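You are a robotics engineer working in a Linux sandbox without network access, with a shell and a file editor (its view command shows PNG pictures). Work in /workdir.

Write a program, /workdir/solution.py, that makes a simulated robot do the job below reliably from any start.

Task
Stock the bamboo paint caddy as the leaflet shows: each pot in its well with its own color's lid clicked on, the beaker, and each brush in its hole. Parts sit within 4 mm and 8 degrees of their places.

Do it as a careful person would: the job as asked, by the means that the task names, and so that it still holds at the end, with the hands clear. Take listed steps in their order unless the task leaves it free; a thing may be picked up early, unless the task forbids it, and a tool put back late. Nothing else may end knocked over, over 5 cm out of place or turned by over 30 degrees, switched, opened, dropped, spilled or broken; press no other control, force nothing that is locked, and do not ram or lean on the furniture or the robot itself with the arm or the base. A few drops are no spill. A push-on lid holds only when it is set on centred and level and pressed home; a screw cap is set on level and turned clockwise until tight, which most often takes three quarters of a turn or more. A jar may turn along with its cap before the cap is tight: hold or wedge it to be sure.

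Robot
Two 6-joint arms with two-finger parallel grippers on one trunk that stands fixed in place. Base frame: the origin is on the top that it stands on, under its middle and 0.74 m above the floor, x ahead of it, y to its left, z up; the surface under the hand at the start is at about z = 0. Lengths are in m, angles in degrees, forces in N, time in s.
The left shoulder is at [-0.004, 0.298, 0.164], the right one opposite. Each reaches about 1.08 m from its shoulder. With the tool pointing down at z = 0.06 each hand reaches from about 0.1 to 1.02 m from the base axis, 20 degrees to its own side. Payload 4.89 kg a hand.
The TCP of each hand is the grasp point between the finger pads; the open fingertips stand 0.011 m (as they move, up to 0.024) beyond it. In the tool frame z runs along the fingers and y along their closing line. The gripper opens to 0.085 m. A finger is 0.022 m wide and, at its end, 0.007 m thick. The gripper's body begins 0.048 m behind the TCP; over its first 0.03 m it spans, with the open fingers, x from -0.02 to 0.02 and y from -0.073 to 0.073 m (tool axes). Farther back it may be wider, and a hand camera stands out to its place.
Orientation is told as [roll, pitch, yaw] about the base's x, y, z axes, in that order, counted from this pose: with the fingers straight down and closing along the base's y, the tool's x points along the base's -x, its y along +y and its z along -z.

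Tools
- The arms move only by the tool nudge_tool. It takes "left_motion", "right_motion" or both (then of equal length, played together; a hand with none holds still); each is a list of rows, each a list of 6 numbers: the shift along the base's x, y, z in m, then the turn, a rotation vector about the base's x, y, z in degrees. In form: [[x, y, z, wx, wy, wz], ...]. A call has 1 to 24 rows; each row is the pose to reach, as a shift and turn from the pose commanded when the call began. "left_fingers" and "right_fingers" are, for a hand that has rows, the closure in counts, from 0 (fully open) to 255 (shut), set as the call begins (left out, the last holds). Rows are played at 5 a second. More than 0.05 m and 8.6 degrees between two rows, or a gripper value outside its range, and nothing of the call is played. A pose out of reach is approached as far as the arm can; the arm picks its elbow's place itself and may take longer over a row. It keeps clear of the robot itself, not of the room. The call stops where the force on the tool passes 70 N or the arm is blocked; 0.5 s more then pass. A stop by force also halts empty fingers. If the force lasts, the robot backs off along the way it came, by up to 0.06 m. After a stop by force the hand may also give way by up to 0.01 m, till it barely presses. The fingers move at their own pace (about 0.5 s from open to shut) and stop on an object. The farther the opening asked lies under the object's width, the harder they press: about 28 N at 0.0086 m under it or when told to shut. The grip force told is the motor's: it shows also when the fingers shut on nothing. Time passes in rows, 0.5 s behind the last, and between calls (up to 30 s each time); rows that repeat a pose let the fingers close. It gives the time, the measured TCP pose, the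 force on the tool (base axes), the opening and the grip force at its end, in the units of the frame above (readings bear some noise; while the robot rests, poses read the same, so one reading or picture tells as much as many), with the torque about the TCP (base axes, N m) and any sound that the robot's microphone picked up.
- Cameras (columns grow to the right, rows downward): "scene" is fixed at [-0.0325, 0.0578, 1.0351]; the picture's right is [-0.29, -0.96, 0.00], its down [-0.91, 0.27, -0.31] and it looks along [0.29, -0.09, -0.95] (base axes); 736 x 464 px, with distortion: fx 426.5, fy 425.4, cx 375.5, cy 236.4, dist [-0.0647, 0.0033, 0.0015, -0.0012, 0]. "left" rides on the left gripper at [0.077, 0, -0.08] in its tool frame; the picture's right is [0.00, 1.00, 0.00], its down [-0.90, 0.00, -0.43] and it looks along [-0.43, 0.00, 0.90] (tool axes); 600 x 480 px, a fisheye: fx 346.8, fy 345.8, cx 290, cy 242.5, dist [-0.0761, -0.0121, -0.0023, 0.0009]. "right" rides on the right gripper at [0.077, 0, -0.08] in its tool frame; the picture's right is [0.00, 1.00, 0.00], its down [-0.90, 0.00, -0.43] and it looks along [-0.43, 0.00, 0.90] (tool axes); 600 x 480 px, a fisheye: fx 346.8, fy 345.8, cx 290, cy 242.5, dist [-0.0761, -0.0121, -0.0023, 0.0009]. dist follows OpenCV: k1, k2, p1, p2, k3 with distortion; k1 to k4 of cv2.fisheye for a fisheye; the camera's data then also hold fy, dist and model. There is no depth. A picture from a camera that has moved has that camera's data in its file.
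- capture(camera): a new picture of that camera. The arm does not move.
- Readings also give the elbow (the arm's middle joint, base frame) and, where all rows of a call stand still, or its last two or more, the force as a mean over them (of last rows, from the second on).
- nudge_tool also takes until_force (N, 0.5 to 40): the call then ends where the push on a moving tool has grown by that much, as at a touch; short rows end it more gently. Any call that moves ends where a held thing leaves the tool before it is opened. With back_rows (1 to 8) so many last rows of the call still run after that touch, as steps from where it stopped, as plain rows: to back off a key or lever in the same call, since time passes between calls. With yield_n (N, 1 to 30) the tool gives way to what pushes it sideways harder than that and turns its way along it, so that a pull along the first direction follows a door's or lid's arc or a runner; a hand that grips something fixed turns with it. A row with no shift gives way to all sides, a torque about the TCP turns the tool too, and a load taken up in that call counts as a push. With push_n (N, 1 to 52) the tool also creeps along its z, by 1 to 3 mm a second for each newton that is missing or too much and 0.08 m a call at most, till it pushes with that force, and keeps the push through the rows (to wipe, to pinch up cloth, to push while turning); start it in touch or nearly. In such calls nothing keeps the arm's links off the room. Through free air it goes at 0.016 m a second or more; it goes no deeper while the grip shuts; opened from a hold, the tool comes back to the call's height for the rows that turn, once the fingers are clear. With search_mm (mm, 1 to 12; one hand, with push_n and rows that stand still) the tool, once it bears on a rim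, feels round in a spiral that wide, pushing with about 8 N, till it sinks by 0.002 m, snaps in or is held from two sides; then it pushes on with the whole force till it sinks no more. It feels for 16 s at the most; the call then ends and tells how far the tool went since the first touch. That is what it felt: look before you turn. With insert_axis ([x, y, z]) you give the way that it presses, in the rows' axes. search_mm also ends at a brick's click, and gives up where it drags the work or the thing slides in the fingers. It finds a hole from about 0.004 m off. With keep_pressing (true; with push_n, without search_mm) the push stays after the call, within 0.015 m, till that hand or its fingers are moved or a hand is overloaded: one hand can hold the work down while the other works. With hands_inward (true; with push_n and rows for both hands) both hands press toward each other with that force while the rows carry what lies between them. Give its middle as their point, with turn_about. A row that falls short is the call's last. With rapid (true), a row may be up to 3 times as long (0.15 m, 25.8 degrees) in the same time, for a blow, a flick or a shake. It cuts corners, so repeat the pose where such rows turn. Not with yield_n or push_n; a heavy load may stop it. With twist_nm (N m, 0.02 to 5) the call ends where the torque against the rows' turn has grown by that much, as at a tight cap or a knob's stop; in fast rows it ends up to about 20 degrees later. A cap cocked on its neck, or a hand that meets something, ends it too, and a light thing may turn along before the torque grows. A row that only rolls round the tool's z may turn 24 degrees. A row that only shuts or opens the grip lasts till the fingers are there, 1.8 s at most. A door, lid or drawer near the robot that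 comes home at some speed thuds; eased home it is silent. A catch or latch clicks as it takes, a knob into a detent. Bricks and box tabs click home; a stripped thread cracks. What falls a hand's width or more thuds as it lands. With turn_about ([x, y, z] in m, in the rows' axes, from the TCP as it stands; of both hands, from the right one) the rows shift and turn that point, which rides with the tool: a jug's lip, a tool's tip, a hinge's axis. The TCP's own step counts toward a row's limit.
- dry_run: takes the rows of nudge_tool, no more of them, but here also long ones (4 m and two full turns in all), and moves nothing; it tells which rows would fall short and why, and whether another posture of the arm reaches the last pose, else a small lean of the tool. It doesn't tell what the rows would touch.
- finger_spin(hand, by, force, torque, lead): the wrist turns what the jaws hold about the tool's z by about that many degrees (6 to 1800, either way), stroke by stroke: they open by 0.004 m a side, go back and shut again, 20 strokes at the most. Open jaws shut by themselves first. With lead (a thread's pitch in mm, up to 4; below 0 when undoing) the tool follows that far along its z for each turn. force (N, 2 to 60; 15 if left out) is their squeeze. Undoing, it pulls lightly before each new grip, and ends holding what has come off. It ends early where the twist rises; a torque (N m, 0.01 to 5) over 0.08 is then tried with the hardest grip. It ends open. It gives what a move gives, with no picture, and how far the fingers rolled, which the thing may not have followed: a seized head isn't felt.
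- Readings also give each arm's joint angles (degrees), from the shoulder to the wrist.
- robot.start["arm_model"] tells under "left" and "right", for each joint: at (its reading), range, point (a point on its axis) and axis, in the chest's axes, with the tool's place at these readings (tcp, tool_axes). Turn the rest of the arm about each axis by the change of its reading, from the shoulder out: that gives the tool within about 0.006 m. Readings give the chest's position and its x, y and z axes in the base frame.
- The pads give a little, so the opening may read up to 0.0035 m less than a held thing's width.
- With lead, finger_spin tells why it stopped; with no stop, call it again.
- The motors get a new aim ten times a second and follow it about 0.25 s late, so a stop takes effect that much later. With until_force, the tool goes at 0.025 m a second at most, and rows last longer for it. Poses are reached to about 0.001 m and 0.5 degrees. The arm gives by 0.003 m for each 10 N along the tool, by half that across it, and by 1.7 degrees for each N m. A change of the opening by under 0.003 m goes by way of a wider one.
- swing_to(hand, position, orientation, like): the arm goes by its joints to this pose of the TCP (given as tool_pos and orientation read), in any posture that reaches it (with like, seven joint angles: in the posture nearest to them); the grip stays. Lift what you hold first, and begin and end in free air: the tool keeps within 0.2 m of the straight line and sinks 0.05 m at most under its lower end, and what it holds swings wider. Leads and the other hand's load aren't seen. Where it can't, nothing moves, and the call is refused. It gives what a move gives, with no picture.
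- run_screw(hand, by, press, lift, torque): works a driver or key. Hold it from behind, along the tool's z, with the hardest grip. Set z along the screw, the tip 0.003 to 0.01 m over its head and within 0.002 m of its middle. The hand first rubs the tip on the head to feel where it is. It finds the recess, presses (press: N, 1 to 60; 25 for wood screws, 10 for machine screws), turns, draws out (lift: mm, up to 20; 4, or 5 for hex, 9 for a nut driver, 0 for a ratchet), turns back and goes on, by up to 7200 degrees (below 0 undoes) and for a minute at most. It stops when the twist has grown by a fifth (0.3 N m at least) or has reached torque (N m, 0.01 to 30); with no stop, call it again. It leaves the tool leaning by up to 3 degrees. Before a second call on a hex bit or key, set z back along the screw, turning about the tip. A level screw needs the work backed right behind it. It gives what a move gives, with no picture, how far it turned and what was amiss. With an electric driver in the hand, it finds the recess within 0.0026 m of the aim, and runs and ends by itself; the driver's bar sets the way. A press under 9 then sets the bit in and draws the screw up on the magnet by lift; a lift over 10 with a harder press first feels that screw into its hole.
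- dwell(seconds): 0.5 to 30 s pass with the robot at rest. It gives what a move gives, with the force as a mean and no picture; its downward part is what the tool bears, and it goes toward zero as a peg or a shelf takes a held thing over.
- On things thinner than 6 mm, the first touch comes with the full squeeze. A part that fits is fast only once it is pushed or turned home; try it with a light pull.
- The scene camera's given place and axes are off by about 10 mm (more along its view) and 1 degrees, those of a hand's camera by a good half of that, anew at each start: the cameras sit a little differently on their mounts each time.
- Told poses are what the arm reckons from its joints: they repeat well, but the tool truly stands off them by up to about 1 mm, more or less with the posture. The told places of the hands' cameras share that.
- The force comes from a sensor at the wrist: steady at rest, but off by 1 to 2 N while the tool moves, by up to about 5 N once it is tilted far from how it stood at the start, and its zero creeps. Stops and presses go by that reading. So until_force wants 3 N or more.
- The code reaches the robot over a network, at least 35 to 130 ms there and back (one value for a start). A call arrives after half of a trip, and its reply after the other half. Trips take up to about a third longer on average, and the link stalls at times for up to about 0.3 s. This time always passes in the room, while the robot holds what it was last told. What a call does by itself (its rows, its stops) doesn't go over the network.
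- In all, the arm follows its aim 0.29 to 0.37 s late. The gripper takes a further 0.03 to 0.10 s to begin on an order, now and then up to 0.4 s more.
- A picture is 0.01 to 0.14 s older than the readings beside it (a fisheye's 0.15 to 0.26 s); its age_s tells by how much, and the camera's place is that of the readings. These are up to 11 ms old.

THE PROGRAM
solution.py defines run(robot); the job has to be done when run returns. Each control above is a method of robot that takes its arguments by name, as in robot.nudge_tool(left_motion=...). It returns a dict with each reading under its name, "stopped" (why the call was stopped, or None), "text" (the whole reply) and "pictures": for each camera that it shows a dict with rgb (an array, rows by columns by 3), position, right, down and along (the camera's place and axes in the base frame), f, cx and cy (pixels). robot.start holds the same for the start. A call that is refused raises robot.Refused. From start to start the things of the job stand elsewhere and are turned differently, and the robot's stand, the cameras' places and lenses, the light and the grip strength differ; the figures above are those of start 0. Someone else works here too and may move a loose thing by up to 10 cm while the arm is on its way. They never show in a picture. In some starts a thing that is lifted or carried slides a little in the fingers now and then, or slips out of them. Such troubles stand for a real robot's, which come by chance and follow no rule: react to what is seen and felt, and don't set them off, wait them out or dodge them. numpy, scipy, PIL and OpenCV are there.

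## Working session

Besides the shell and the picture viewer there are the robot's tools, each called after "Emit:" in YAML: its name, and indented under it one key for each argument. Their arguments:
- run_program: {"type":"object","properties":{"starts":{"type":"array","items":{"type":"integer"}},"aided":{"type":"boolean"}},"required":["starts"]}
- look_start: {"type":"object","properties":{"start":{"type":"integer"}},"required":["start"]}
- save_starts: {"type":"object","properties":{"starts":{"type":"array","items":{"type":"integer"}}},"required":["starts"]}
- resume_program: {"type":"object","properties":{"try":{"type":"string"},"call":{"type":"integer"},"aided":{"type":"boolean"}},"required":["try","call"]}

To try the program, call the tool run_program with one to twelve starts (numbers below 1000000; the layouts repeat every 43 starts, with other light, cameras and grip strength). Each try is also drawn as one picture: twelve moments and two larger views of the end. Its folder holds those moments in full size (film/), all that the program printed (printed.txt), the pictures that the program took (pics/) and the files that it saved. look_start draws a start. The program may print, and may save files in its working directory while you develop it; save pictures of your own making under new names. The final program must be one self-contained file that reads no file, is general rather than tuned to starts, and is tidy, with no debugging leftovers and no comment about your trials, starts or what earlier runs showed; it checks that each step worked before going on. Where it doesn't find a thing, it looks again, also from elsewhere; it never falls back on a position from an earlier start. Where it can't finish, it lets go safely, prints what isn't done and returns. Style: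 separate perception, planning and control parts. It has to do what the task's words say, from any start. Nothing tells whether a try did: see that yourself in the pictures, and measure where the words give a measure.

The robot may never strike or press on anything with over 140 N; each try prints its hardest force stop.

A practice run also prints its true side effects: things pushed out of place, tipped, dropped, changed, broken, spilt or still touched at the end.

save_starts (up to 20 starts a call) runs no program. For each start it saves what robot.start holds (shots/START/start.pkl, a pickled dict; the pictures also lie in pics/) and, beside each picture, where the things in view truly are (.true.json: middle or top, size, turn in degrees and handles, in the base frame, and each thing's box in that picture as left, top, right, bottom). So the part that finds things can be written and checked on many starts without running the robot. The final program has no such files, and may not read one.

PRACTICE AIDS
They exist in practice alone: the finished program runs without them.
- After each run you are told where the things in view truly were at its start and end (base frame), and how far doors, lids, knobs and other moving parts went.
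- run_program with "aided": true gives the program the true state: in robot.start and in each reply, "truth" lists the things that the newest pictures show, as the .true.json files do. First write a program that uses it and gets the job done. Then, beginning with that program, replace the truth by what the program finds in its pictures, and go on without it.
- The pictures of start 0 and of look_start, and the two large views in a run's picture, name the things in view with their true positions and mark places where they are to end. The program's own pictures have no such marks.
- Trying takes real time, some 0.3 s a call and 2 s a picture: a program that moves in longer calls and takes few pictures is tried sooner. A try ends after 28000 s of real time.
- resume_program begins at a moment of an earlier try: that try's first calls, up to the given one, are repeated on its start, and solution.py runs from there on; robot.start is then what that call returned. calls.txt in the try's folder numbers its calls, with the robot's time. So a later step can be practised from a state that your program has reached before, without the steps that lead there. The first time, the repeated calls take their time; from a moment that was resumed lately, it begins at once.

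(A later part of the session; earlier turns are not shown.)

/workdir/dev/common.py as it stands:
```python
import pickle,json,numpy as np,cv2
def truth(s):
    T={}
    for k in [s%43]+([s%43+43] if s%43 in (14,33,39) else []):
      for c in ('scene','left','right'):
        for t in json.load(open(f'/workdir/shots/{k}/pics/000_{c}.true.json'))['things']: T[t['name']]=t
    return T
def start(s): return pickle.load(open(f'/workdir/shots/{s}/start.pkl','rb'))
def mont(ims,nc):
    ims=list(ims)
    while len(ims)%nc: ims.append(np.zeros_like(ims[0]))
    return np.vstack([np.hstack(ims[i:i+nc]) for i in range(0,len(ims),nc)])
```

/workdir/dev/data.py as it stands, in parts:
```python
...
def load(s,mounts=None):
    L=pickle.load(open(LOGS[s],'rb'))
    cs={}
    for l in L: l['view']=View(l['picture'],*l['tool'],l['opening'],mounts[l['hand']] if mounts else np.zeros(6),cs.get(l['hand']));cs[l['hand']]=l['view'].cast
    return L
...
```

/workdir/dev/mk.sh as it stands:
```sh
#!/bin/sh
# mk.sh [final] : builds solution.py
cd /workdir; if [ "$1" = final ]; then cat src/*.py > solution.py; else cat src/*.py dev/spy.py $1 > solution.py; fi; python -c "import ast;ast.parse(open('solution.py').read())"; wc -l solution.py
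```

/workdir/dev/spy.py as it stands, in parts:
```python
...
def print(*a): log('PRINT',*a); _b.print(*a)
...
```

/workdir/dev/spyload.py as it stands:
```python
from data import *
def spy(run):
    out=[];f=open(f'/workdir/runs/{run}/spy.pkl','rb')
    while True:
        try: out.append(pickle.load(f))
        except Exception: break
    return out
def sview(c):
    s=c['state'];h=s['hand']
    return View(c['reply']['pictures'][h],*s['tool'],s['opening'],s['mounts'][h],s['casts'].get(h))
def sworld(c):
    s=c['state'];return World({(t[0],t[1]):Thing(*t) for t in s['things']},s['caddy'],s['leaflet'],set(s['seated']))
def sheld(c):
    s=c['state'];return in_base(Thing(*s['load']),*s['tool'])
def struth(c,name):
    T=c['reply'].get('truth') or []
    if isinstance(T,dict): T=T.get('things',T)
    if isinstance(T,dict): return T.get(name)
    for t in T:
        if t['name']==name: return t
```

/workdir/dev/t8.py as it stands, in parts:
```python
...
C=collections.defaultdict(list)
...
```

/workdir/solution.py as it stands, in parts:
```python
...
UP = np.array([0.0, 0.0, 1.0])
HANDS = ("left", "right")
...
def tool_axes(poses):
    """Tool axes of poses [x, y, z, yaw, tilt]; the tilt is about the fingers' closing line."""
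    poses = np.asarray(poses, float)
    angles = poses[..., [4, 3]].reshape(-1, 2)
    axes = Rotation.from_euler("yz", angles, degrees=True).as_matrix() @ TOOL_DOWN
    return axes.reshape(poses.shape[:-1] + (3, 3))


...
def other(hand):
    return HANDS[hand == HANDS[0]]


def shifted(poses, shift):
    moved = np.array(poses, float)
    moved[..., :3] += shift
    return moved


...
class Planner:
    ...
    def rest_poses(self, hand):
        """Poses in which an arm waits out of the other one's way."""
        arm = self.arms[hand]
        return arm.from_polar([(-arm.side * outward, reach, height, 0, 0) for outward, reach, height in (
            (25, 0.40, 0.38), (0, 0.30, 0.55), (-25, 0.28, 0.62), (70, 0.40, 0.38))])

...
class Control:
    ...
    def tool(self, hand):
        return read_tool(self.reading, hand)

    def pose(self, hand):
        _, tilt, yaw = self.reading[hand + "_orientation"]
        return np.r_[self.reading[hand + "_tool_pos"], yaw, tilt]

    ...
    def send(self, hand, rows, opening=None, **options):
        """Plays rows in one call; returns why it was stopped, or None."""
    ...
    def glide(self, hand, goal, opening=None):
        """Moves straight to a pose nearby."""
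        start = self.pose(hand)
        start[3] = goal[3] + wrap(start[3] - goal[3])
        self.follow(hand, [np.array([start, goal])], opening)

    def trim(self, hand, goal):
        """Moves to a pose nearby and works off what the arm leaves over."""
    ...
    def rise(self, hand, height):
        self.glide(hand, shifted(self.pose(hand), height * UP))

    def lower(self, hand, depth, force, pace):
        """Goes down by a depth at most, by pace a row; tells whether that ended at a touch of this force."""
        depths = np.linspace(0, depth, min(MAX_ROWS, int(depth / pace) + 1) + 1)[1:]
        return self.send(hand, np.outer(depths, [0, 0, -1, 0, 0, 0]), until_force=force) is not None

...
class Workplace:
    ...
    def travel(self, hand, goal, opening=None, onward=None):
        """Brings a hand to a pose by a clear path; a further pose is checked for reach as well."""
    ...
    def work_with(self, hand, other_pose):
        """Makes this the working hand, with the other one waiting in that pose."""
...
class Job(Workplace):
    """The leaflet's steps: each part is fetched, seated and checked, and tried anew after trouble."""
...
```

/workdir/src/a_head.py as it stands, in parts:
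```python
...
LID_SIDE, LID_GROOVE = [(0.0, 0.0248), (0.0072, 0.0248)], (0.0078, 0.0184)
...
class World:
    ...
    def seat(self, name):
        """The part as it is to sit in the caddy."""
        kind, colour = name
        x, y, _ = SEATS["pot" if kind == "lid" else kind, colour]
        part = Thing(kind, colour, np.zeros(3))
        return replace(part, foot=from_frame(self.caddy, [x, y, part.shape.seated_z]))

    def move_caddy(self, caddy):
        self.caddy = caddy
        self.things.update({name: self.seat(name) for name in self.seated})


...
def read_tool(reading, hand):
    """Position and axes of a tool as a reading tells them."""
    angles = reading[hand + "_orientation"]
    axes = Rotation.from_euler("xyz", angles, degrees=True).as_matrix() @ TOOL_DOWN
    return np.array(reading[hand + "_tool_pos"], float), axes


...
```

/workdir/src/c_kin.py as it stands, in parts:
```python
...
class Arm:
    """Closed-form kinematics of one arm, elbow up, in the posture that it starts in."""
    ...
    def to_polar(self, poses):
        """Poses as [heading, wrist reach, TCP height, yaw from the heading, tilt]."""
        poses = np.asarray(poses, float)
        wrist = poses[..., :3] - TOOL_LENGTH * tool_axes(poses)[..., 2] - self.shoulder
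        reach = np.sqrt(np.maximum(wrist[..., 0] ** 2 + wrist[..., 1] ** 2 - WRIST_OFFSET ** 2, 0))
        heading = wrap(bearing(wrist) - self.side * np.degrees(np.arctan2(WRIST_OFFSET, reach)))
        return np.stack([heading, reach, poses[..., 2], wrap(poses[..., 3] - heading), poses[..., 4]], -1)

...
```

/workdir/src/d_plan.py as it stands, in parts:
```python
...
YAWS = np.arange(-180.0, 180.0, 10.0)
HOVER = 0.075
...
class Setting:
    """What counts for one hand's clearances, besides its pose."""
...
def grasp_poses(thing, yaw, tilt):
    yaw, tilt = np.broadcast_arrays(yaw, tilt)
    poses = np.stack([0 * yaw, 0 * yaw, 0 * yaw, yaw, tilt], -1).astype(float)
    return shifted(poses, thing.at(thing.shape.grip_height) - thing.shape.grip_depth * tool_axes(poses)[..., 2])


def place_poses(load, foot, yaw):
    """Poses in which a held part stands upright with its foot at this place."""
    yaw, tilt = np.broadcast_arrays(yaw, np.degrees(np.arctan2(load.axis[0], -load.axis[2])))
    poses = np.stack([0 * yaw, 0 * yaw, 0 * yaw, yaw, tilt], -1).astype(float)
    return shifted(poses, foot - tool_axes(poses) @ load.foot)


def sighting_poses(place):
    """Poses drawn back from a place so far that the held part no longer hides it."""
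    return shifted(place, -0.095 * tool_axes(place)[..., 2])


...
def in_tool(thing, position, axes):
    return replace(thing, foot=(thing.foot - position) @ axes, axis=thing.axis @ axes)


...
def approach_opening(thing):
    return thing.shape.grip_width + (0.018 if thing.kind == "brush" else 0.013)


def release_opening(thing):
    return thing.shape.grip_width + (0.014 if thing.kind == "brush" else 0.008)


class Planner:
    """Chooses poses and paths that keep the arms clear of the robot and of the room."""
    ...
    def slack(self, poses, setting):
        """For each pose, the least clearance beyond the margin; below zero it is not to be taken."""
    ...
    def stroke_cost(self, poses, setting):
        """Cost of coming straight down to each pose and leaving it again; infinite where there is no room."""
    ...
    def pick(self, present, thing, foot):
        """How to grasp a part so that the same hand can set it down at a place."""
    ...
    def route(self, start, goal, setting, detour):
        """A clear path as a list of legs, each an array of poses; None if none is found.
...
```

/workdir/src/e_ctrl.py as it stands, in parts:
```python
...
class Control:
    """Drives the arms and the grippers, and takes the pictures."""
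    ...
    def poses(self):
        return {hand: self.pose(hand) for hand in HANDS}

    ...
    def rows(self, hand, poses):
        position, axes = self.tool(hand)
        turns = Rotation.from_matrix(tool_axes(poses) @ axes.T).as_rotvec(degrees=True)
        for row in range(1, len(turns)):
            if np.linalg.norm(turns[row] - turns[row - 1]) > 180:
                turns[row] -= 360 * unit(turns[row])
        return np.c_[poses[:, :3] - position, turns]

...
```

View /tmp/a.png

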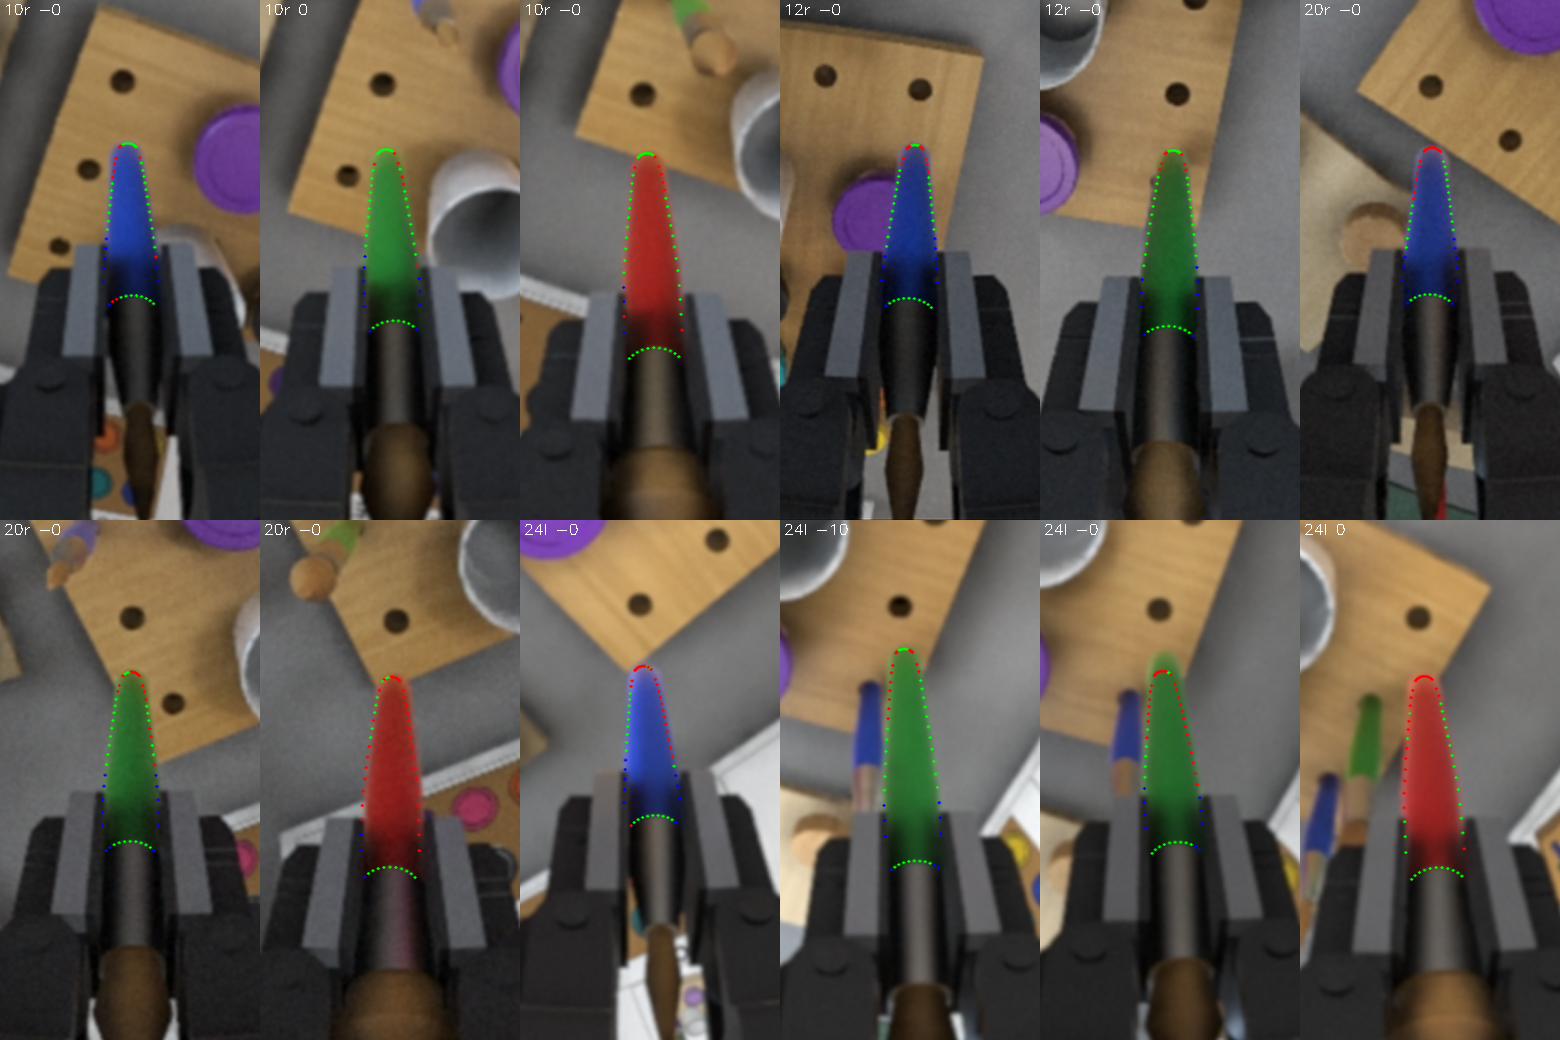

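```bash
cd /workdir/dev; cat > mkmoves.py <<'EOF'
from spyload import *
import sys
out={}
for run in sys.argv[2:]:
    L=spy(run)
    for c in L: c['reply']={k:v for k,v in c['reply'].items() if k not in('pictures','truth')};c.pop('state',None)
    out[run]=L
pickle.dump(out,open(sys.argv[1],'wb'))
EOF
python mkmoves.py moves1.pkl 011_start0 012_start{1,2,4,5,6,7,8,9,10,12,20,24}
cat > q6.py <<'EOF'
from spyload import *
M=pickle.load(open('moves1.pkl','rb'))
np.set_printoptions(precision=1,suppress=True,linewidth=250)
k=0;A=[]
for run,L in M.items():
    N=[c for c in L if c['name'] in('nudge_tool','start')]
    for a,b in zip(N,N[1:]):
        h='left' if 'left_motion' in b['args'] else 'right';rows=np.array(b['args'][h+'_motion'])
        p0,R0=read_tool(a['reply'],h);p1,R1=read_tool(b['reply'],h)
        got=np.r_[(p1-p0)*1e3,Rotation.from_matrix(R1@R0.T).as_rotvec(degrees=True)];cmd=rows[-1]*[1e3,1e3,1e3,1,1,1]
        dj=np.array(b['reply'][h+'_joint angles'])-a['reply'][h+'_joint angles']
        if len(rows)==1: A.append((cmd,got))
        if run=='012_start24' and 205<b['n']<218 or run=='012_start20' and 376<b['n']<394: print(b['n'],len(rows),cmd,'err',got-cmd,'dj',dj)
A=np.array(A);print(len(A))
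for i in range(6): print(i,'gain %.2f'%((A[:,0,i]@A[:,1,i])/(A[:,0,i]@A[:,0,i])),'cmd rms %.2f err rms %.2f'%(A[:,0,i].std(),(A[:,1,i]-A[:,0,i]).std()))
EOF
python q6.py
```

```text
377 6 [  0.5  -0.4 -47.1  -0.1   0.1  -0.1] err [-0.2 -0.   0.3  0.1 -0.1  0.1] dj [ 0.   7.   0.   4.7 11.6  0.   0. ]
379 1 [ 0.5  0.4 -0.2 -0.1  0.1 -0.1] err [-0.1  0.4  0.5  0.1 -0.1 -0.4] dj [ 0.2 -0.1  0.   0.   0.   0.   0.6]
380 1 [ 0.1 -0.4 -0.5 -0.1  0.1  0.4] err [ 0.8 -0.2 -0.7 -0.3  0.1  0.1] dj [0.4 0.4 0.  0.2 0.8 0.3 0. ]
381 1 [-0.8  0.2  0.7  0.3 -0.1 -0.1] err [-0.5 -0.5  0.   0.1 -0.1  0.1] dj [-0.6 -0.2  0.  -0.2 -0.7 -0.3 -0.6]
382 1 [ 0.5  0.5 -0.  -0.1  0.1 -0.1] err [-0.   0.6 -0.1  0.1 -0.1  0.1] dj [ 0.2 -0.1  0.   0.1  0.   0.   0.2]
383 6 [  0.    0.  -27.9   0.    0.    0. ] err [ 0.3 -0.5  0.3  0.   0.   0. ] dj [0.  5.5 0.  2.3 7.8 0.  0. ]
384 2 [0. 0. 0. 0. 0. 0.] err [ 0.   0.  -0.1  0.   0.   0. ] dj [0.  0.  0.  0.1 0.1 0.  0. ]
385 6 [ 0.   0.  75.  -0.   0.1  0. ] err [-0.1  0.6  0.3 -0.   0.2  0. ] dj [  0.3 -12.3   0.   -7.3 -19.7   0.3   0.3]
387 22 [113.8 415.1  38.5   0.3   0.1 129.9] err [-0.4 -0.6 -0.6 -0.2  0.1 -0.2] dj [ 86.2   3.2   0.   -8.2  -4.8   0.1 -43.5]
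389 7 [  1.4  -1.1 -86.3   0.1   0.2   0.2] err [ 0.  -0.3  0.3  0.1  0.3 -0.2] dj [-0.5 10.8  0.   8.1 18.5 -0.3 -0.5]
391 10 [  0.   0. -18.   0.   0.   0.] err [ 0.9  0.6  6.6 -0.1 -0.1 -0.1] dj [0.1 2.1 0.  0.8 2.9 0.  0.1]
392 2 [0. 0. 0. 0. 0. 0.] err [0.  0.  0.  0.1 0.1 0.6] dj [ 0.   0.   0.   0.   0.   0.  -0.5]
393 6 [ 0.   0.  75.  -0.2 -0.2  0. ] err [-0.5 -0.3  0.   0.3 -0.1 -0. ] dj [ -0.1 -10.6   0.   -6.6 -16.8   0.    0. ]
207 16 [133.9 435.4  -8.3   0.4  -0.3  20.3] err [-0.3  0.5 -0.3  0.2  0.2 -0.1] dj [ 19.4  62.2   0.  -77.4 -14.7  -0.3  -0.8]
209 6 [  1.8  -2.9 -46.6  -0.2  -0.3   0.1] err [ 0.4  0.3 -0.1 -0.3 -0.1  0.4] dj [-0.1  2.1  0.   3.3  5.2  0.5 -0.6]
211 1 [-0.7 -0.1  0.2  0.3  0.1 -0.4] err [ 0.2 -0.7 -0.2 -0.3 -0.1 -0.1] dj [ 0.  -0.2  0.   0.2  0.1  0.   0.6]
212 1 [-0.2  0.7  0.2  0.3  0.1  0.1] err [ 0.   0.6  0.   0.5 -0.2 -0.1] dj [ 0.  -0.2  0.   0.5  1.  -0.3 -0.1]
213 1 [-0.  -0.6 -0.  -0.5  0.2  0.1] err [-0.7 -0.2 -0.1  0.2  0.3 -0.1] dj [ 0.   0.2  0.  -0.3 -0.7 -0.2  0. ]
214 1 [ 0.7  0.2  0.1 -0.2 -0.3  0.1] err [ 0.4 -0.2  0.3 -0.2  0.  -0.1] dj [ 0.   0.1  0.  -0.4 -0.5  0.5  0.1]
215 6 [  0.    0.  -28.3   0.    0.    0. ] err [-0.1  0.  -0.2  0.   0.   0. ] dj [ 0.   1.7  0.   1.4  3.1 -0.1  0. ]
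216 2 [0. 0. 0. 0. 0. 0.] err [0.1 0.  0.4 0.  0.  0. ] dj [ 0.  -0.1  0.   0.  -0.1  0.   0. ]
217 6 [ 0.   0.  75.   0.1  0.1 -0. ] err [ 0.4  0.2 -0.3 -0.1 -0.1  0. ] dj [ 0.  -3.7  0.  -4.6 -8.4  0.   0. ]
1312
0 gain 1.22 cmd rms 0.61 err rms 0.44
1 gain 1.25 cmd rms 0.57 err rms 0.43
2 gain 1.23 cmd rms 0.48 err rms 0.41
3 gain 1.26 cmd rms 0.24 err rms 0.20
4 gain 1.21 cmd rms 0.24 err rms 0.20
5 gain 1.37 cmd rms 0.20 err rms 0.20
```

```bash
cd /workdir; cp solution.py dev/solution_012.py; cat > dev/exp_trim.py <<'EOF'


def run(robot):
    import pickle
    job=Job(robot);c=job.control;rng=np.random.default_rng(1);out=[]
    for hand in HANDS: c.rise(hand,max(0,.34-c.pose(hand)[2]))
    for hand,xy in (('right',(.35,-.35)),('right',(.25,-.6)),('left',(.3,.0)),('left',(.25,-.2))):
        job.work_with(hand,job.planner.rest_poses(other(hand))[0])
        job.travel(hand,np.r_[xy,.36,0,0])
        for k in range(20):
            mode=k%4
            yaw=rng.uniform(-20,20)
            goal=np.r_[np.array(xy)+rng.uniform(-.02,.02,2),.25,yaw,0]
            c.glide(hand,shifted(goal,np.r_[rng.uniform(-.05,.05,2),.08])+[0,0,0,10,0])
            c.glide(hand,shifted(goal,np.r_[rng.uniform(-.002,.002,2),.07]))
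            tip=np.array([0,0,.09]);want=goal[:3]+tool_axes(goal)@tip
            def miss():
                p,R=c.tool(hand);return want-(p+R@tip)
            tr=[]
            if mode==0:
                c.trim(hand,goal);tr.append(miss())
            else:
                gain={1:1.,2:.7,3:.5}[mode]
                c.glide(hand,shifted(goal,.015*UP));tr.append(miss())
                for h in (.010,.005,0):
                    m=miss();c.send(hand,[np.r_[gain*m[:2],m[2]+h,0,0,0]]);tr.append(miss())
            c.lower(hand,.006,4.,.002);tr.append(miss())
            out.append((hand,xy,mode,np.array(tr)))
    pickle.dump(out,open('trim.pkl','wb'))
EOF
cat src/*.py dev/exp_trim.py > solution.py
```

```text
(no output)
```

Emit:
run_program:
  starts: [0]
  aided: true

```text
start 0: the program ran to its end; ended at 853 s after 548 calls; force stops 0; side effects: none; picture: runs/013_start0/film.png
truly, at the start (base frame, m): bamboo paint caddy middle [0.41, -0.05, 0.012], turned 77.0 degrees; yellow paint pot middle [0.249, 0.071, 0.018], turned -78.0 degrees; orange paint pot middle [0.237, 0.304, 0.018], turned -122.0 degrees; pink paint pot middle [0.593, 0.225, 0.018], turned -83.0 degrees; purple paint pot middle [0.177, -0.133, 0.018], turned -173.0 degrees; blue paint pot middle [0.361, 0.171, 0.018], turned -24.0 degrees; teal paint pot middle [0.497, 0.205, 0.018], turned 124.0 degrees; black paint pot middle [0.397, 0.3, 0.018], turned 132.0 degrees; white beaker middle [0.177, 0.197, 0.031], turned 93.0 degrees; red mop brush middle [0.397, -0.432, 0.081], turned -91.0 degrees; green filbert brush middle [0.337, -0.431, 0.076], turned -91.0 degrees; blue detail brush middle [0.457, -0.433, 0.071], turned -91.0 degrees; yellow pot lid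 middle [0.33, -0.357, 0.024], turned -87.0 degrees; orange pot lid middle [0.248, -0.283, 0.024], turned -87.0 degrees; pink pot lid middle [0.482, -0.27, 0.024], turned -87.0 degrees; purple pot lid middle [0.252, -0.361, 0.024], turned -87.0 degrees
truly, at the end (base frame, m): bamboo paint caddy middle [0.41, -0.05, 0.012], turned 77.0 degrees; yellow paint pot middle [0.249, 0.071, 0.018], turned -78.0 degrees; orange paint pot middle [0.237, 0.304, 0.018], turned -122.0 degrees; pink paint pot middle [0.593, 0.225, 0.018], turned -83.0 degrees; purple paint pot middle [0.177, -0.133, 0.018], turned -173.0 degrees; blue paint pot middle [0.361, 0.171, 0.018], turned -24.0 degrees; teal paint pot middle [0.497, 0.205, 0.018], turned 124.0 degrees; black paint pot middle [0.397, 0.3, 0.018], turned 132.0 degrees; white beaker middle [0.177, 0.197, 0.031], turned 93.0 degrees; red mop brush middle [0.397, -0.432, 0.081], turned -91.0 degrees; green filbert brush middle [0.337, -0.431, 0.076], turned -91.0 degrees; blue detail brush middle [0.457, -0.433, 0.071], turned -91.0 degrees; yellow pot lid middle [0.33, -0.357, 0.024], turned -87.0 degrees; orange pot lid middle [0.248, -0.283, 0.024], turned -87.0 degrees; pink pot lid middle [0.482, -0.27, 0.024], turned -87.0 degrees; purple pot lid middle [0.252, -0.361, 0.024], turned -87.0 degrees
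```

```bash
cd /workdir; sh dev/mk.sh final; python - <<'EOF'
import pickle,numpy as np
np.set_printoptions(precision=2,suppress=True,linewidth=200)
O=pickle.load(open('runs/013_start0/trim.pkl','rb'))
for m in range(4):
    T=np.array([np.linalg.norm(o[3][:,:2],axis=1) for o in O if o[2]==m])*1e3
    print(m,'rms',np.sqrt((T**2).mean(0)),'max',T.max(0))
for o in O[:8]+O[40:48]: print(o[2],(o[3][:,:2]*1e3).ravel())
EOF
```

```text
1572 solution.py
0 rms [0.66 0.7 ] max [1.22 1.2 ]
1 rms [0.58 0.61 0.71 0.71 0.52] max [1.16 1.3  1.17 1.41 0.89]
2 rms [0.75 0.6  0.58 0.51 0.35] max [1.27 0.95 1.03 0.93 0.61]
3 rms [0.74 0.52 0.49 0.49 0.5 ] max [1.28 0.88 1.2  1.02 1.  ]
0 [0.33 0.9  0.83 0.6 ]
1 [ 0.07  0.66  0.03 -0.45 -0.33 -0.24  0.13  0.65  0.13  0.55]
2 [-0.6  -0.55 -0.4   0.15  0.6   0.05  0.3   0.05 -0.    0.35]
3 [ 0.16 -0.09  0.06  0.11  0.26  0.11 -0.04  0.11  0.16  0.01]
0 [-0.1   1.21  0.25  1.18]
1 [ 0.68  0.84  0.18  0.24  0.08 -1.06 -1.02  0.54 -0.72  0.24]
2 [ 0.15  0.84  0.15  0.84 -0.05 -0.36 -0.15 -0.16 -0.15 -0.26]
3 [ 0.24  0.   -0.21  0.07 -0.02 -0.25 -0.16  0.1   0.08 -0.15]
0 [0.34 0.41 0.14 0.87]
1 [-0.69  0.21  0.81 -0.59 -0.19  1.11  0.31 -0.49  0.11 -0.39]
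2 [-0.08 -0.5   0.64  0.54  0.04 -0.46  0.54  0.34  0.32  0.5 ]
3 [-0.72 -0.45 -0.46 -0.65  0.58  0.35  0.44 -0.65  0.04 -0.55]
0 [-0.3   0.68 -0.2   0.68]
1 [-0.35  0.1  -0.1   0.35  0.75 -0.1  -0.5  -0.85 -0.55 -0.7 ]
2 [ 0.41 -0.67 -0.29 -0.56 -0.59  0.43  0.51  0.24  0.11 -0.07]
3 [ 0.01 -0.11 -0.19 -0.21 -0.09  0.09 -0.09 -0.11 -0.09 -0.21]
```

```bash
cd /workdir; sed -n 732,756p runs/012_start12/spy.txt | cut -c1-420; cd dev; cat > q7.py <<'EOF'
from spyload import *
L=spy('012_start12');C=[c for c in L if c.get('state')];c=C[-1];w=sworld(c)
last=[x for x in L[:c['n']] if x['name']=='nudge_tool'][-1]['reply']
P=Planner(L[0]['reply'],w)
class R: start=last
ct=Control(R);pres=ct.poses();print(pres,w.caddy,w.leaflet)
t=w.things['brush','red'];print(t,w.seat(t.name))
r=P.pick(pres,t,w.seat(t.name).foot);print(r)
pickle.dump((L[0]['reply']['arm_model'],),open('/tmp/x.pkl','wb'))
for h,goal,oth in ((other(r.hand),r.other_pose,pres[r.hand]),(r.hand,shifted(r.pose,HOVER*UP),r.other_pose)):
    s=Setting(h,oth,.03);print(h,P.slack(np.array([pres[h],goal]),s),P.arms[h].to_polar([pres[h],goal]),[P.route(pres[h],goal,s,0) is not None for _ in range(3)])
EOF
python q7.py
```

```text
544 808.9 r 2 [0.0709, -0.2101, 0.1101] [-0.1, -0.5, 109.7] F [0.2, 0.5, 1.5] w 0.0268 0.0 head pan, tilt: [-23.8, 64.1]
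545 810.9 r 6 [0.0709, -0.2105, 0.1848] [-0.1, -0.5, 109.7] F [0.5, 0.4, 0.9] w 0.0268 0.2 head pan, tilt: [-23.8, 64.1]
546 capture g stock attempt
   # fit confirm ('brush', 'green') [  71.1 -210.     8. ] [0.6 0.7 0. ] [-0.  0.] sup 1.00 view 1.00
   # STOCKED (('brush', 'green'),) True 77
   # PRINT red brush: the right hand has no clear path
547 838.2 r 4 [0.0709, -0.2105, 0.1847] [-0.1, -0.5, 109.7] F [0.1, 0.1, 0.8] w 0.0268 0.0 head pan, tilt: [-23.8, 64.1]
   # PRINT red brush: the right hand has no clear path
548 862.9 r 4 [0.0709, -0.2105, 0.1848] [-0.1, -0.5, 109.7] F [0.4, 0.2, 1.0] w 0.0268 0.1 head pan, tilt: [-23.8, 64.1]
   # PRINT red brush: the right hand has no clear path
549 889.4 r 4 [0.0709, -0.2105, 0.1848] [-0.1, -0.5, 109.7] F [0.4, 0.0, 0.5] w 0.0268 0.0 head pan, tilt: [-23.8, 64.1]
   # PRINT red brush: the right hand has no clear path
550 918.1 r 4 [0.071, -0.2106, 0.1846] [0.4, -0.5, 109.7] F [0.5, 0.1, 0.6] w 0.0268 0.1 head pan, tilt: [-23.8, 64.1]
551 dry_run
552 935.7 l 11 [0.3602, 0.286, 0.5501] [-0.1, -0.1, -0.1] F [0.4, -1.3, 0.2] w 0.062 0.0 head pan, tilt: [-23.8, 64.1]
   # PRINT red brush: the right hand has no clear path
553 950.4 r 4 [0.0705, -0.2107, 0.2052] [-0.1, -0.6, 109.7] F [0.4, 0.1, 0.6] w 0.0268 0.0 head pan, tilt: [-23.8, 64.1]
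554 dry_run
555 983.4 l 11 [0.4788, 0.4671, 0.3798] [0.2, 0.1, 25.1] F [-0.1, -1.3, 0.6] w 0.062 0.1 head pan, tilt: [-23.8, 64.1]
   # PRINT red brush: the right hand has no clear path
556 997.0 r 4 [0.0705, -0.2107, 0.2051] [-0.1, -0.6, 109.7] F [0.1, 0.6, 0.8] w 0.0268 0.0 head pan, tilt: [-23.8, 64.1]
   # STOCKED (('brush', 'red'),) False 247
557 dry_run
558 1010.2 l 4 [0.4792, 0.4679, 0.3799] [0.1, 0.1, 25.1] F [-0.2, -1.3, 1.0] w 0.062 0.1 head pan, tilt: [-23.8, 64.1]
   # PRINT Not done: red brush
{'left': array([ 0.48,  0.47,  0.38, 25.  ,  0.1 ]), 'right': array([  0.07,  -0.21,   0.18, 109.7 ,  -0.5 ])} [  0.2   -0.19 190.69] [ 0.52 -0.27  0.94]
Thing(kind='brush', colour='red', foot=array([ 0.34, -0.54,  0.01]), axis=array([0., 0., 1.])) Thing(kind='brush', colour='red', foot=array([ 0.08, -0.26,  0.01]), axis=array([0., 0., 1.]))
NoneTraceback (most recent call last):
  File "/workdir/dev/q7.py", line 10, in <module>
    for h,goal,oth in ((other(r.hand),r.other_pose,pres[r.hand]),(r.hand,shifted(r.pose,HOVER*UP),r.other_pose)):
                              ^^^^^^
AttributeError: 'NoneType' object has no attribute 'hand'
```

```bash
cd /workdir/dev; cat pl1.py | head -40; cat > q7.py <<'EOF'
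from spyload import *
L=spy('012_start12');C=[c for c in L if c.get('state')];c=C[-1];w=sworld(c)
last=[x for x in L[:c['n']] if x['name']=='nudge_tool'][-1]['reply']
P=Planner(L[0]['reply'],w)
class R: start=last
ct=Control(R);pres=ct.poses();print({h:P.arms[h].shoulder for h in HANDS},P.arms['right'].to_polar(pres['right']))
t=w.things['brush','red'];foot=w.seat(t.name).foot
np.set_printoptions(precision=0)
for hand in HANDS:
  for k,rest in enumerate(P.rest_poses(other(hand))):
    for tilt in (0,10,-10,-20,-30,-40,-50):
        g=grasp_poses(t,0,tilt);load=in_tool(t,g[:3],tool_axes(g));poses=place_poses(load,foot,YAWS)
        s=Setting(hand,rest,release_opening(t),load,(t.name,))
        a=np.min([P.slack(shifted(poses,l*UP),replace(s,close_up=True,load=None)) for l in (0,.03,.055)],0);b=P.slack(shifted(poses,HOVER*UP),replace(s,load=None));d=P.slack(sighting_poses(poses),s)
        m=np.min([a,b,d],0);i=m.argmax()
        pk=P.stroke_cost(grasp_poses(t,YAWS,tilt),Setting(hand,rest,approach_opening(t),ignore=(t.name,))).min()
        if m[i]>-.015:print(hand,k,tilt,YAWS[i],np.array([a[i],b[i],d[i]])*1e3,pk)
s=Setting('right',pres['left'],.027)
print(P.slack(shifted(np.tile(pres['right'],(8,1)),np.outer(np.arange(8)*.02,UP)),s)*1e3)
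EOF
python q7.py
```

```text
exec(''.join(open(f'../src/{f}.py').read() for f in ('a_head','c_kin','d_plan')))
from common import *
import time
def true_world(s):
    T=truth(s%43);w=World();c=T['bamboo paint caddy'];w.caddy=np.r_[c['centre'][:2],c['yaw']]
    for n,t in T.items():
        if 'caddy' in n: continue
        k=n.split();w.things[k[-1],k[0]]=Thing(k[-1],k[0],np.r_[t['centre'][:2],t['foot_top_z'][0]])
    o,p,u=(w.things['lid',c].foot for c in ('orange','pink','purple'))
    for c,f in (('teal',o+(p-o)/3),('black',o+(p-o)*2/3),('blue',u+(p-o)*2/3)): w.things['lid',c]=Thing('lid',c,f)
    w.leaflet=np.array([.556,p[1]+.21,0])
    return w
if __name__=='__main__':
  for s in range(43):
    w=true_world(s);P=Planner(start(s),w);t=time.time();out=[]
    for name in sum(LEAFLET_STEPS,[]):
        txt=''
        for h in HANDS:
            for i,rest in enumerate(P.rest_poses(other(h))):
                tr=next(P.transfers(w.things[name],w.seat(name),h,rest),None)
                if tr: txt+=h[0].upper()+(f'{tr.pick[4]:.0f}' if tr.pick[4] else '')+"'"*i;break
        out.append(txt or '###');w.things[name]=w.seat(name)
    print(s,' '.join(out),round(time.time()-t))
{'left': array([0.06, 0.42, 0.16]), 'right': array([ 0.06, -0.42,  0.16])} [46.73  0.16  0.18 62.97 -0.5 ]
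left 3 10 70.0 [-3.  1.  1.] inf
left 3 -10 -40.0 [2. 4. 2.] inf
left 3 -20 -40.0 [-4. 18. -2.] inf
left 3 -30 10.0 [-6. 13. 23.] inf
left 3 -40 10.0 [-3. 13. 19.] 1.132776003573596
left 3 -50 10.0 [-2. 11. -6.] 0.82990135419427
right 0 10 100.0 [-6. 13. -3.] 0.2754175882422199
right 0 -10 -100.0 [-2. 11.  0.] 0.27410940946972134
right 0 -20 -40.0 [-4. 18. -2.] 0.5213398750254075
right 0 -30 -40.0 [-8. 19. -1.] 0.7968500091453713
right 0 -40 0.0 [-8. 14. 33.] 1.3561499354029498
right 0 -50 0.0 [-5. 15. 22.] 1.4739435291465601
right 1 10 100.0 [-6. 13. -3.] 0.2754175882422199
right 1 -10 -100.0 [-2. 11.  0.] 0.27410940946972134
right 1 -20 -40.0 [-4. 18. -2.] 0.5213398750254075
right 1 -30 -40.0 [-8. 19. -1.] 0.7968500091453713
right 1 -40 0.0 [-8. 14. 33.] 1.3561499354029498
right 1 -50 0.0 [-5. 15. 22.] 1.4739435291465601
right 2 10 100.0 [-6. 13. -3.] 0.2754175882422199
right 2 -10 -100.0 [-2. 11.  0.] 0.27410940946972134
right 2 -20 -40.0 [-4. 18. -2.] 0.5213398750254075
right 2 -30 -40.0 [-8. 19. -1.] 0.7968500091453713
right 2 -40 0.0 [-8. 14. 33.] 1.3561499354029498
right 2 -50 0.0 [-5. 15. 22.] 1.4739435291465601
right 3 10 100.0 [-6. 13. -3.] 0.2754175882422199
right 3 -10 -100.0 [-2. 11.  0.] 0.27410940946972134
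right 3 -20 -40.0 [-4. 18. -2.] 0.5213398750254075
right 3 -30 -40.0 [-8. 19. -1.] 0.7968500091453713
right 3 -40 0.0 [-8. 14. 33.] 1.3561499354029498
right 3 -50 0.0 [-5. 15. 22.] 1.4739435291465601
[ 0. 19. 38. 57. 66. 69. 69. 69.]
```

View /workdir/runs/012_start12/film.png

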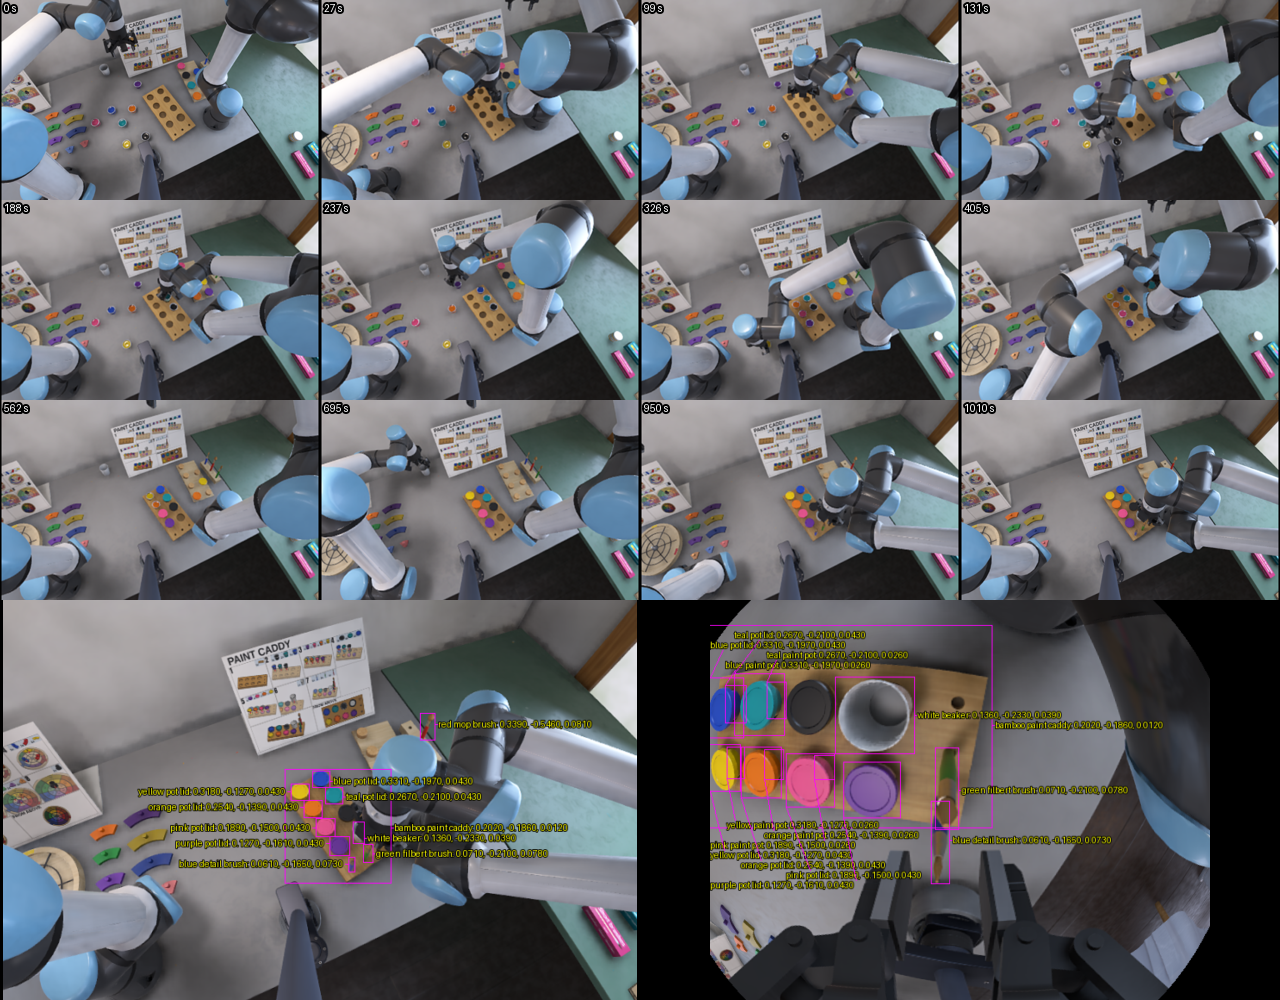

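```bash
cd /workdir/dev; cat > q7.py <<'EOF'
from spyload import *
L=spy('012_start12');C=[c for c in L if c.get('state')];c=C[-1];w=sworld(c)
w.seated.add(('brush','green'));w.move_caddy(w.caddy)
for n in (545,556):
    last=L[n]['reply']
    P=Planner(L[0]['reply'],w)
    class R: start=last
    ct=Control(R);pres=ct.poses()
    s=Setting('right',pres['left'],.027);g=P.rest_poses('right')
    print(P.slack(np.vstack([pres['right'],g]),s),[P.route(pres['right'],x,s,0) is not None for x in g], g)
for a,b in ((14,57),(33,76),(39,82)): print(Arm(start(a),'right').shoulder,Arm(start(b),'right').shoulder)
print(np.array([Arm(start(a),'right').shoulder[:2] for a in range(43)]).T, Arm(start(0),'right').side,Arm(start(0),'left').side)
EOF
python q7.py
```

```text
[ 0.    0.   -0.03  0.01  0.07] [False, True, True, False] [[  0.48  -0.47   0.38 -25.     0.  ]
 [  0.36  -0.29   0.55   0.     0.  ]
 [  0.26  -0.18   0.62  25.     0.  ]
 [  0.32  -0.75   0.38 -70.     0.  ]]
[ 0.02  0.   -0.03  0.01  0.07] [False, True, True, False] [[  0.48  -0.47   0.38 -25.     0.  ]
 [  0.36  -0.29   0.55   0.     0.  ]
 [  0.26  -0.18   0.62  25.     0.  ]
 [  0.32  -0.75   0.38 -70.     0.  ]]
[ 0.06 -0.42  0.16] [ 0.06 -0.42  0.16]
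[ 0.06 -0.42  0.16] [ 0.06 -0.42  0.16]
[ 0.06 -0.42  0.16] [ 0.06 -0.42  0.16]
[[ 0.06  0.06  0.06  0.06  0.06  0.06  0.06  0.06  0.06  0.06  0.06  0.06  0.06  0.06  0.06  0.06  0.06  0.06  0.06  0.06  0.06  0.06  0.06  0.06  0.06  0.06  0.06  0.06  0.06  0.06  0.06  0.06
   0.06  0.06  0.06  0.06  0.06  0.06  0.06  0.06  0.06  0.06  0.06]
 [-0.42 -0.42 -0.42 -0.42 -0.42 -0.42 -0.42 -0.42 -0.42 -0.42 -0.42 -0.42 -0.42 -0.42 -0.42 -0.42 -0.42 -0.42 -0.42 -0.42 -0.42 -0.42 -0.42 -0.42 -0.42 -0.42 -0.42 -0.42 -0.42 -0.42 -0.42 -0.42
  -0.42 -0.42 -0.42 -0.42 -0.42 -0.42 -0.42 -0.42 -0.42 -0.42 -0.42]] 1.0 -1.0
```

```bash
cd /workdir/dev; cat > q8.py <<'EOF'
from spyload import *
L=spy('012_start1');prev=None
for c in L[320:]:
    T={t['name']:t for t in c['reply'].get('truth',[])}
    if c['name']=='capture' and 'orange pot lid' in T:
        x=[(T[k]['centre'],T[k]['tilt']) for k in ('orange pot lid','orange paint pot') if k in T]
        if x!=prev: print(c['n'],x)
        prev=x
EOF
python q8.py; awk '$1>=326 && $1<=336 {p=1} $1==337{p=0} p' ../runs/012_start1/spy.txt | cut -c1-190 | head -30
```

```text
326 [([0.247, -0.234, 0.138], 1), ([0.247, -0.234, 0.026], 0)]
328 [([0.248, -0.235, 0.053], 2), ([0.247, -0.234, 0.026], 0)]
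332 [([0.247, -0.235, 0.043], 0), ([0.247, -0.235, 0.026], 0)]
390 [([0.248, -0.234, 0.043], 0), ([0.248, -0.234, 0.026], 0)]
399 [([0.251, -0.234, 0.047], 2), ([0.248, -0.235, 0.028], 6)]
408 [([0.251, -0.234, 0.045], 8), ([0.248, -0.234, 0.026], 0)]
326 capture attempt seat carry
   # fit measure_load ('lid', 'orange') [ 246.3 -233.3  135.4] [-0.3  1.1  1.9] [ 0.2 -1.8] sup 0.78 view 0.86
   # load ('lid', 'orange') [ 0.2  0.5 12.6] [-0.9 -1.6]
   # caddy [ 295.6 -183.    13.4]
   # fit confirm ('pot', 'orange') [ 246.9 -234.3    8. ] [-0.2 -0.6  0. ] [ 0.1 -0. ] sup 0.99 view 1.00
327 500.0 l 7 [0.2469, -0.2346, 0.0635] [0.2, -0.9, -29.6] F [0.1, 0.0, 0.4] w 0.0505 28.8
328 capture stock attempt seat
   # fit measure_load ('lid', 'orange') [ 247.2 -234.1   50.9] [0.1 0.  0. ] [-0.9 -1.5] sup 0.80 view 0.86
   # load ('lid', 'orange') [ 0.1  0.5 12.6] [-0.9 -1.5]
329 502.7 l 10 [0.2464, -0.2347, 0.0534] [0.1, -0.9, -29.6] F [-0.4, 0.2, 1.3] w 0.0505 29.0 heard: snap stopped in row 10 (left hand): the force on the tool changed by as much as was asked;
330 504.1 l 2 [0.2464, -0.2347, 0.0534] [0.1, -0.9, -29.6] F [0.0, 0.1, 0.1] w 0.0592 0.0
331 506.1 l 6 [0.247, -0.2344, 0.1285] [0.1, -0.9, -29.6] F [-0.2, 0.1, -1.0] w 0.0592 0.1
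332 capture g stock attempt
   # fit confirm ('lid', 'orange') [ 247.4 -235.1   38.8] [ 0.3 -1.4  0.1] [-0.1  0. ] sup 1.00 view 1.00
   # STOCKED (('lid', 'orange'),) True 58
333 dry_run
334 511.2 r 9 [0.2571, -0.1802, 0.6198] [0.0, -0.2, 24.8] F [1.1, 0.0, 0.5] w 0.0595 0.1
335 dry_run
336 514.2 l 10 [0.3413, -0.4128, 0.1094] [0.0, 0.0, -30.0] F [-0.1, 0.2, -0.4] w 0.0645 0.1
```

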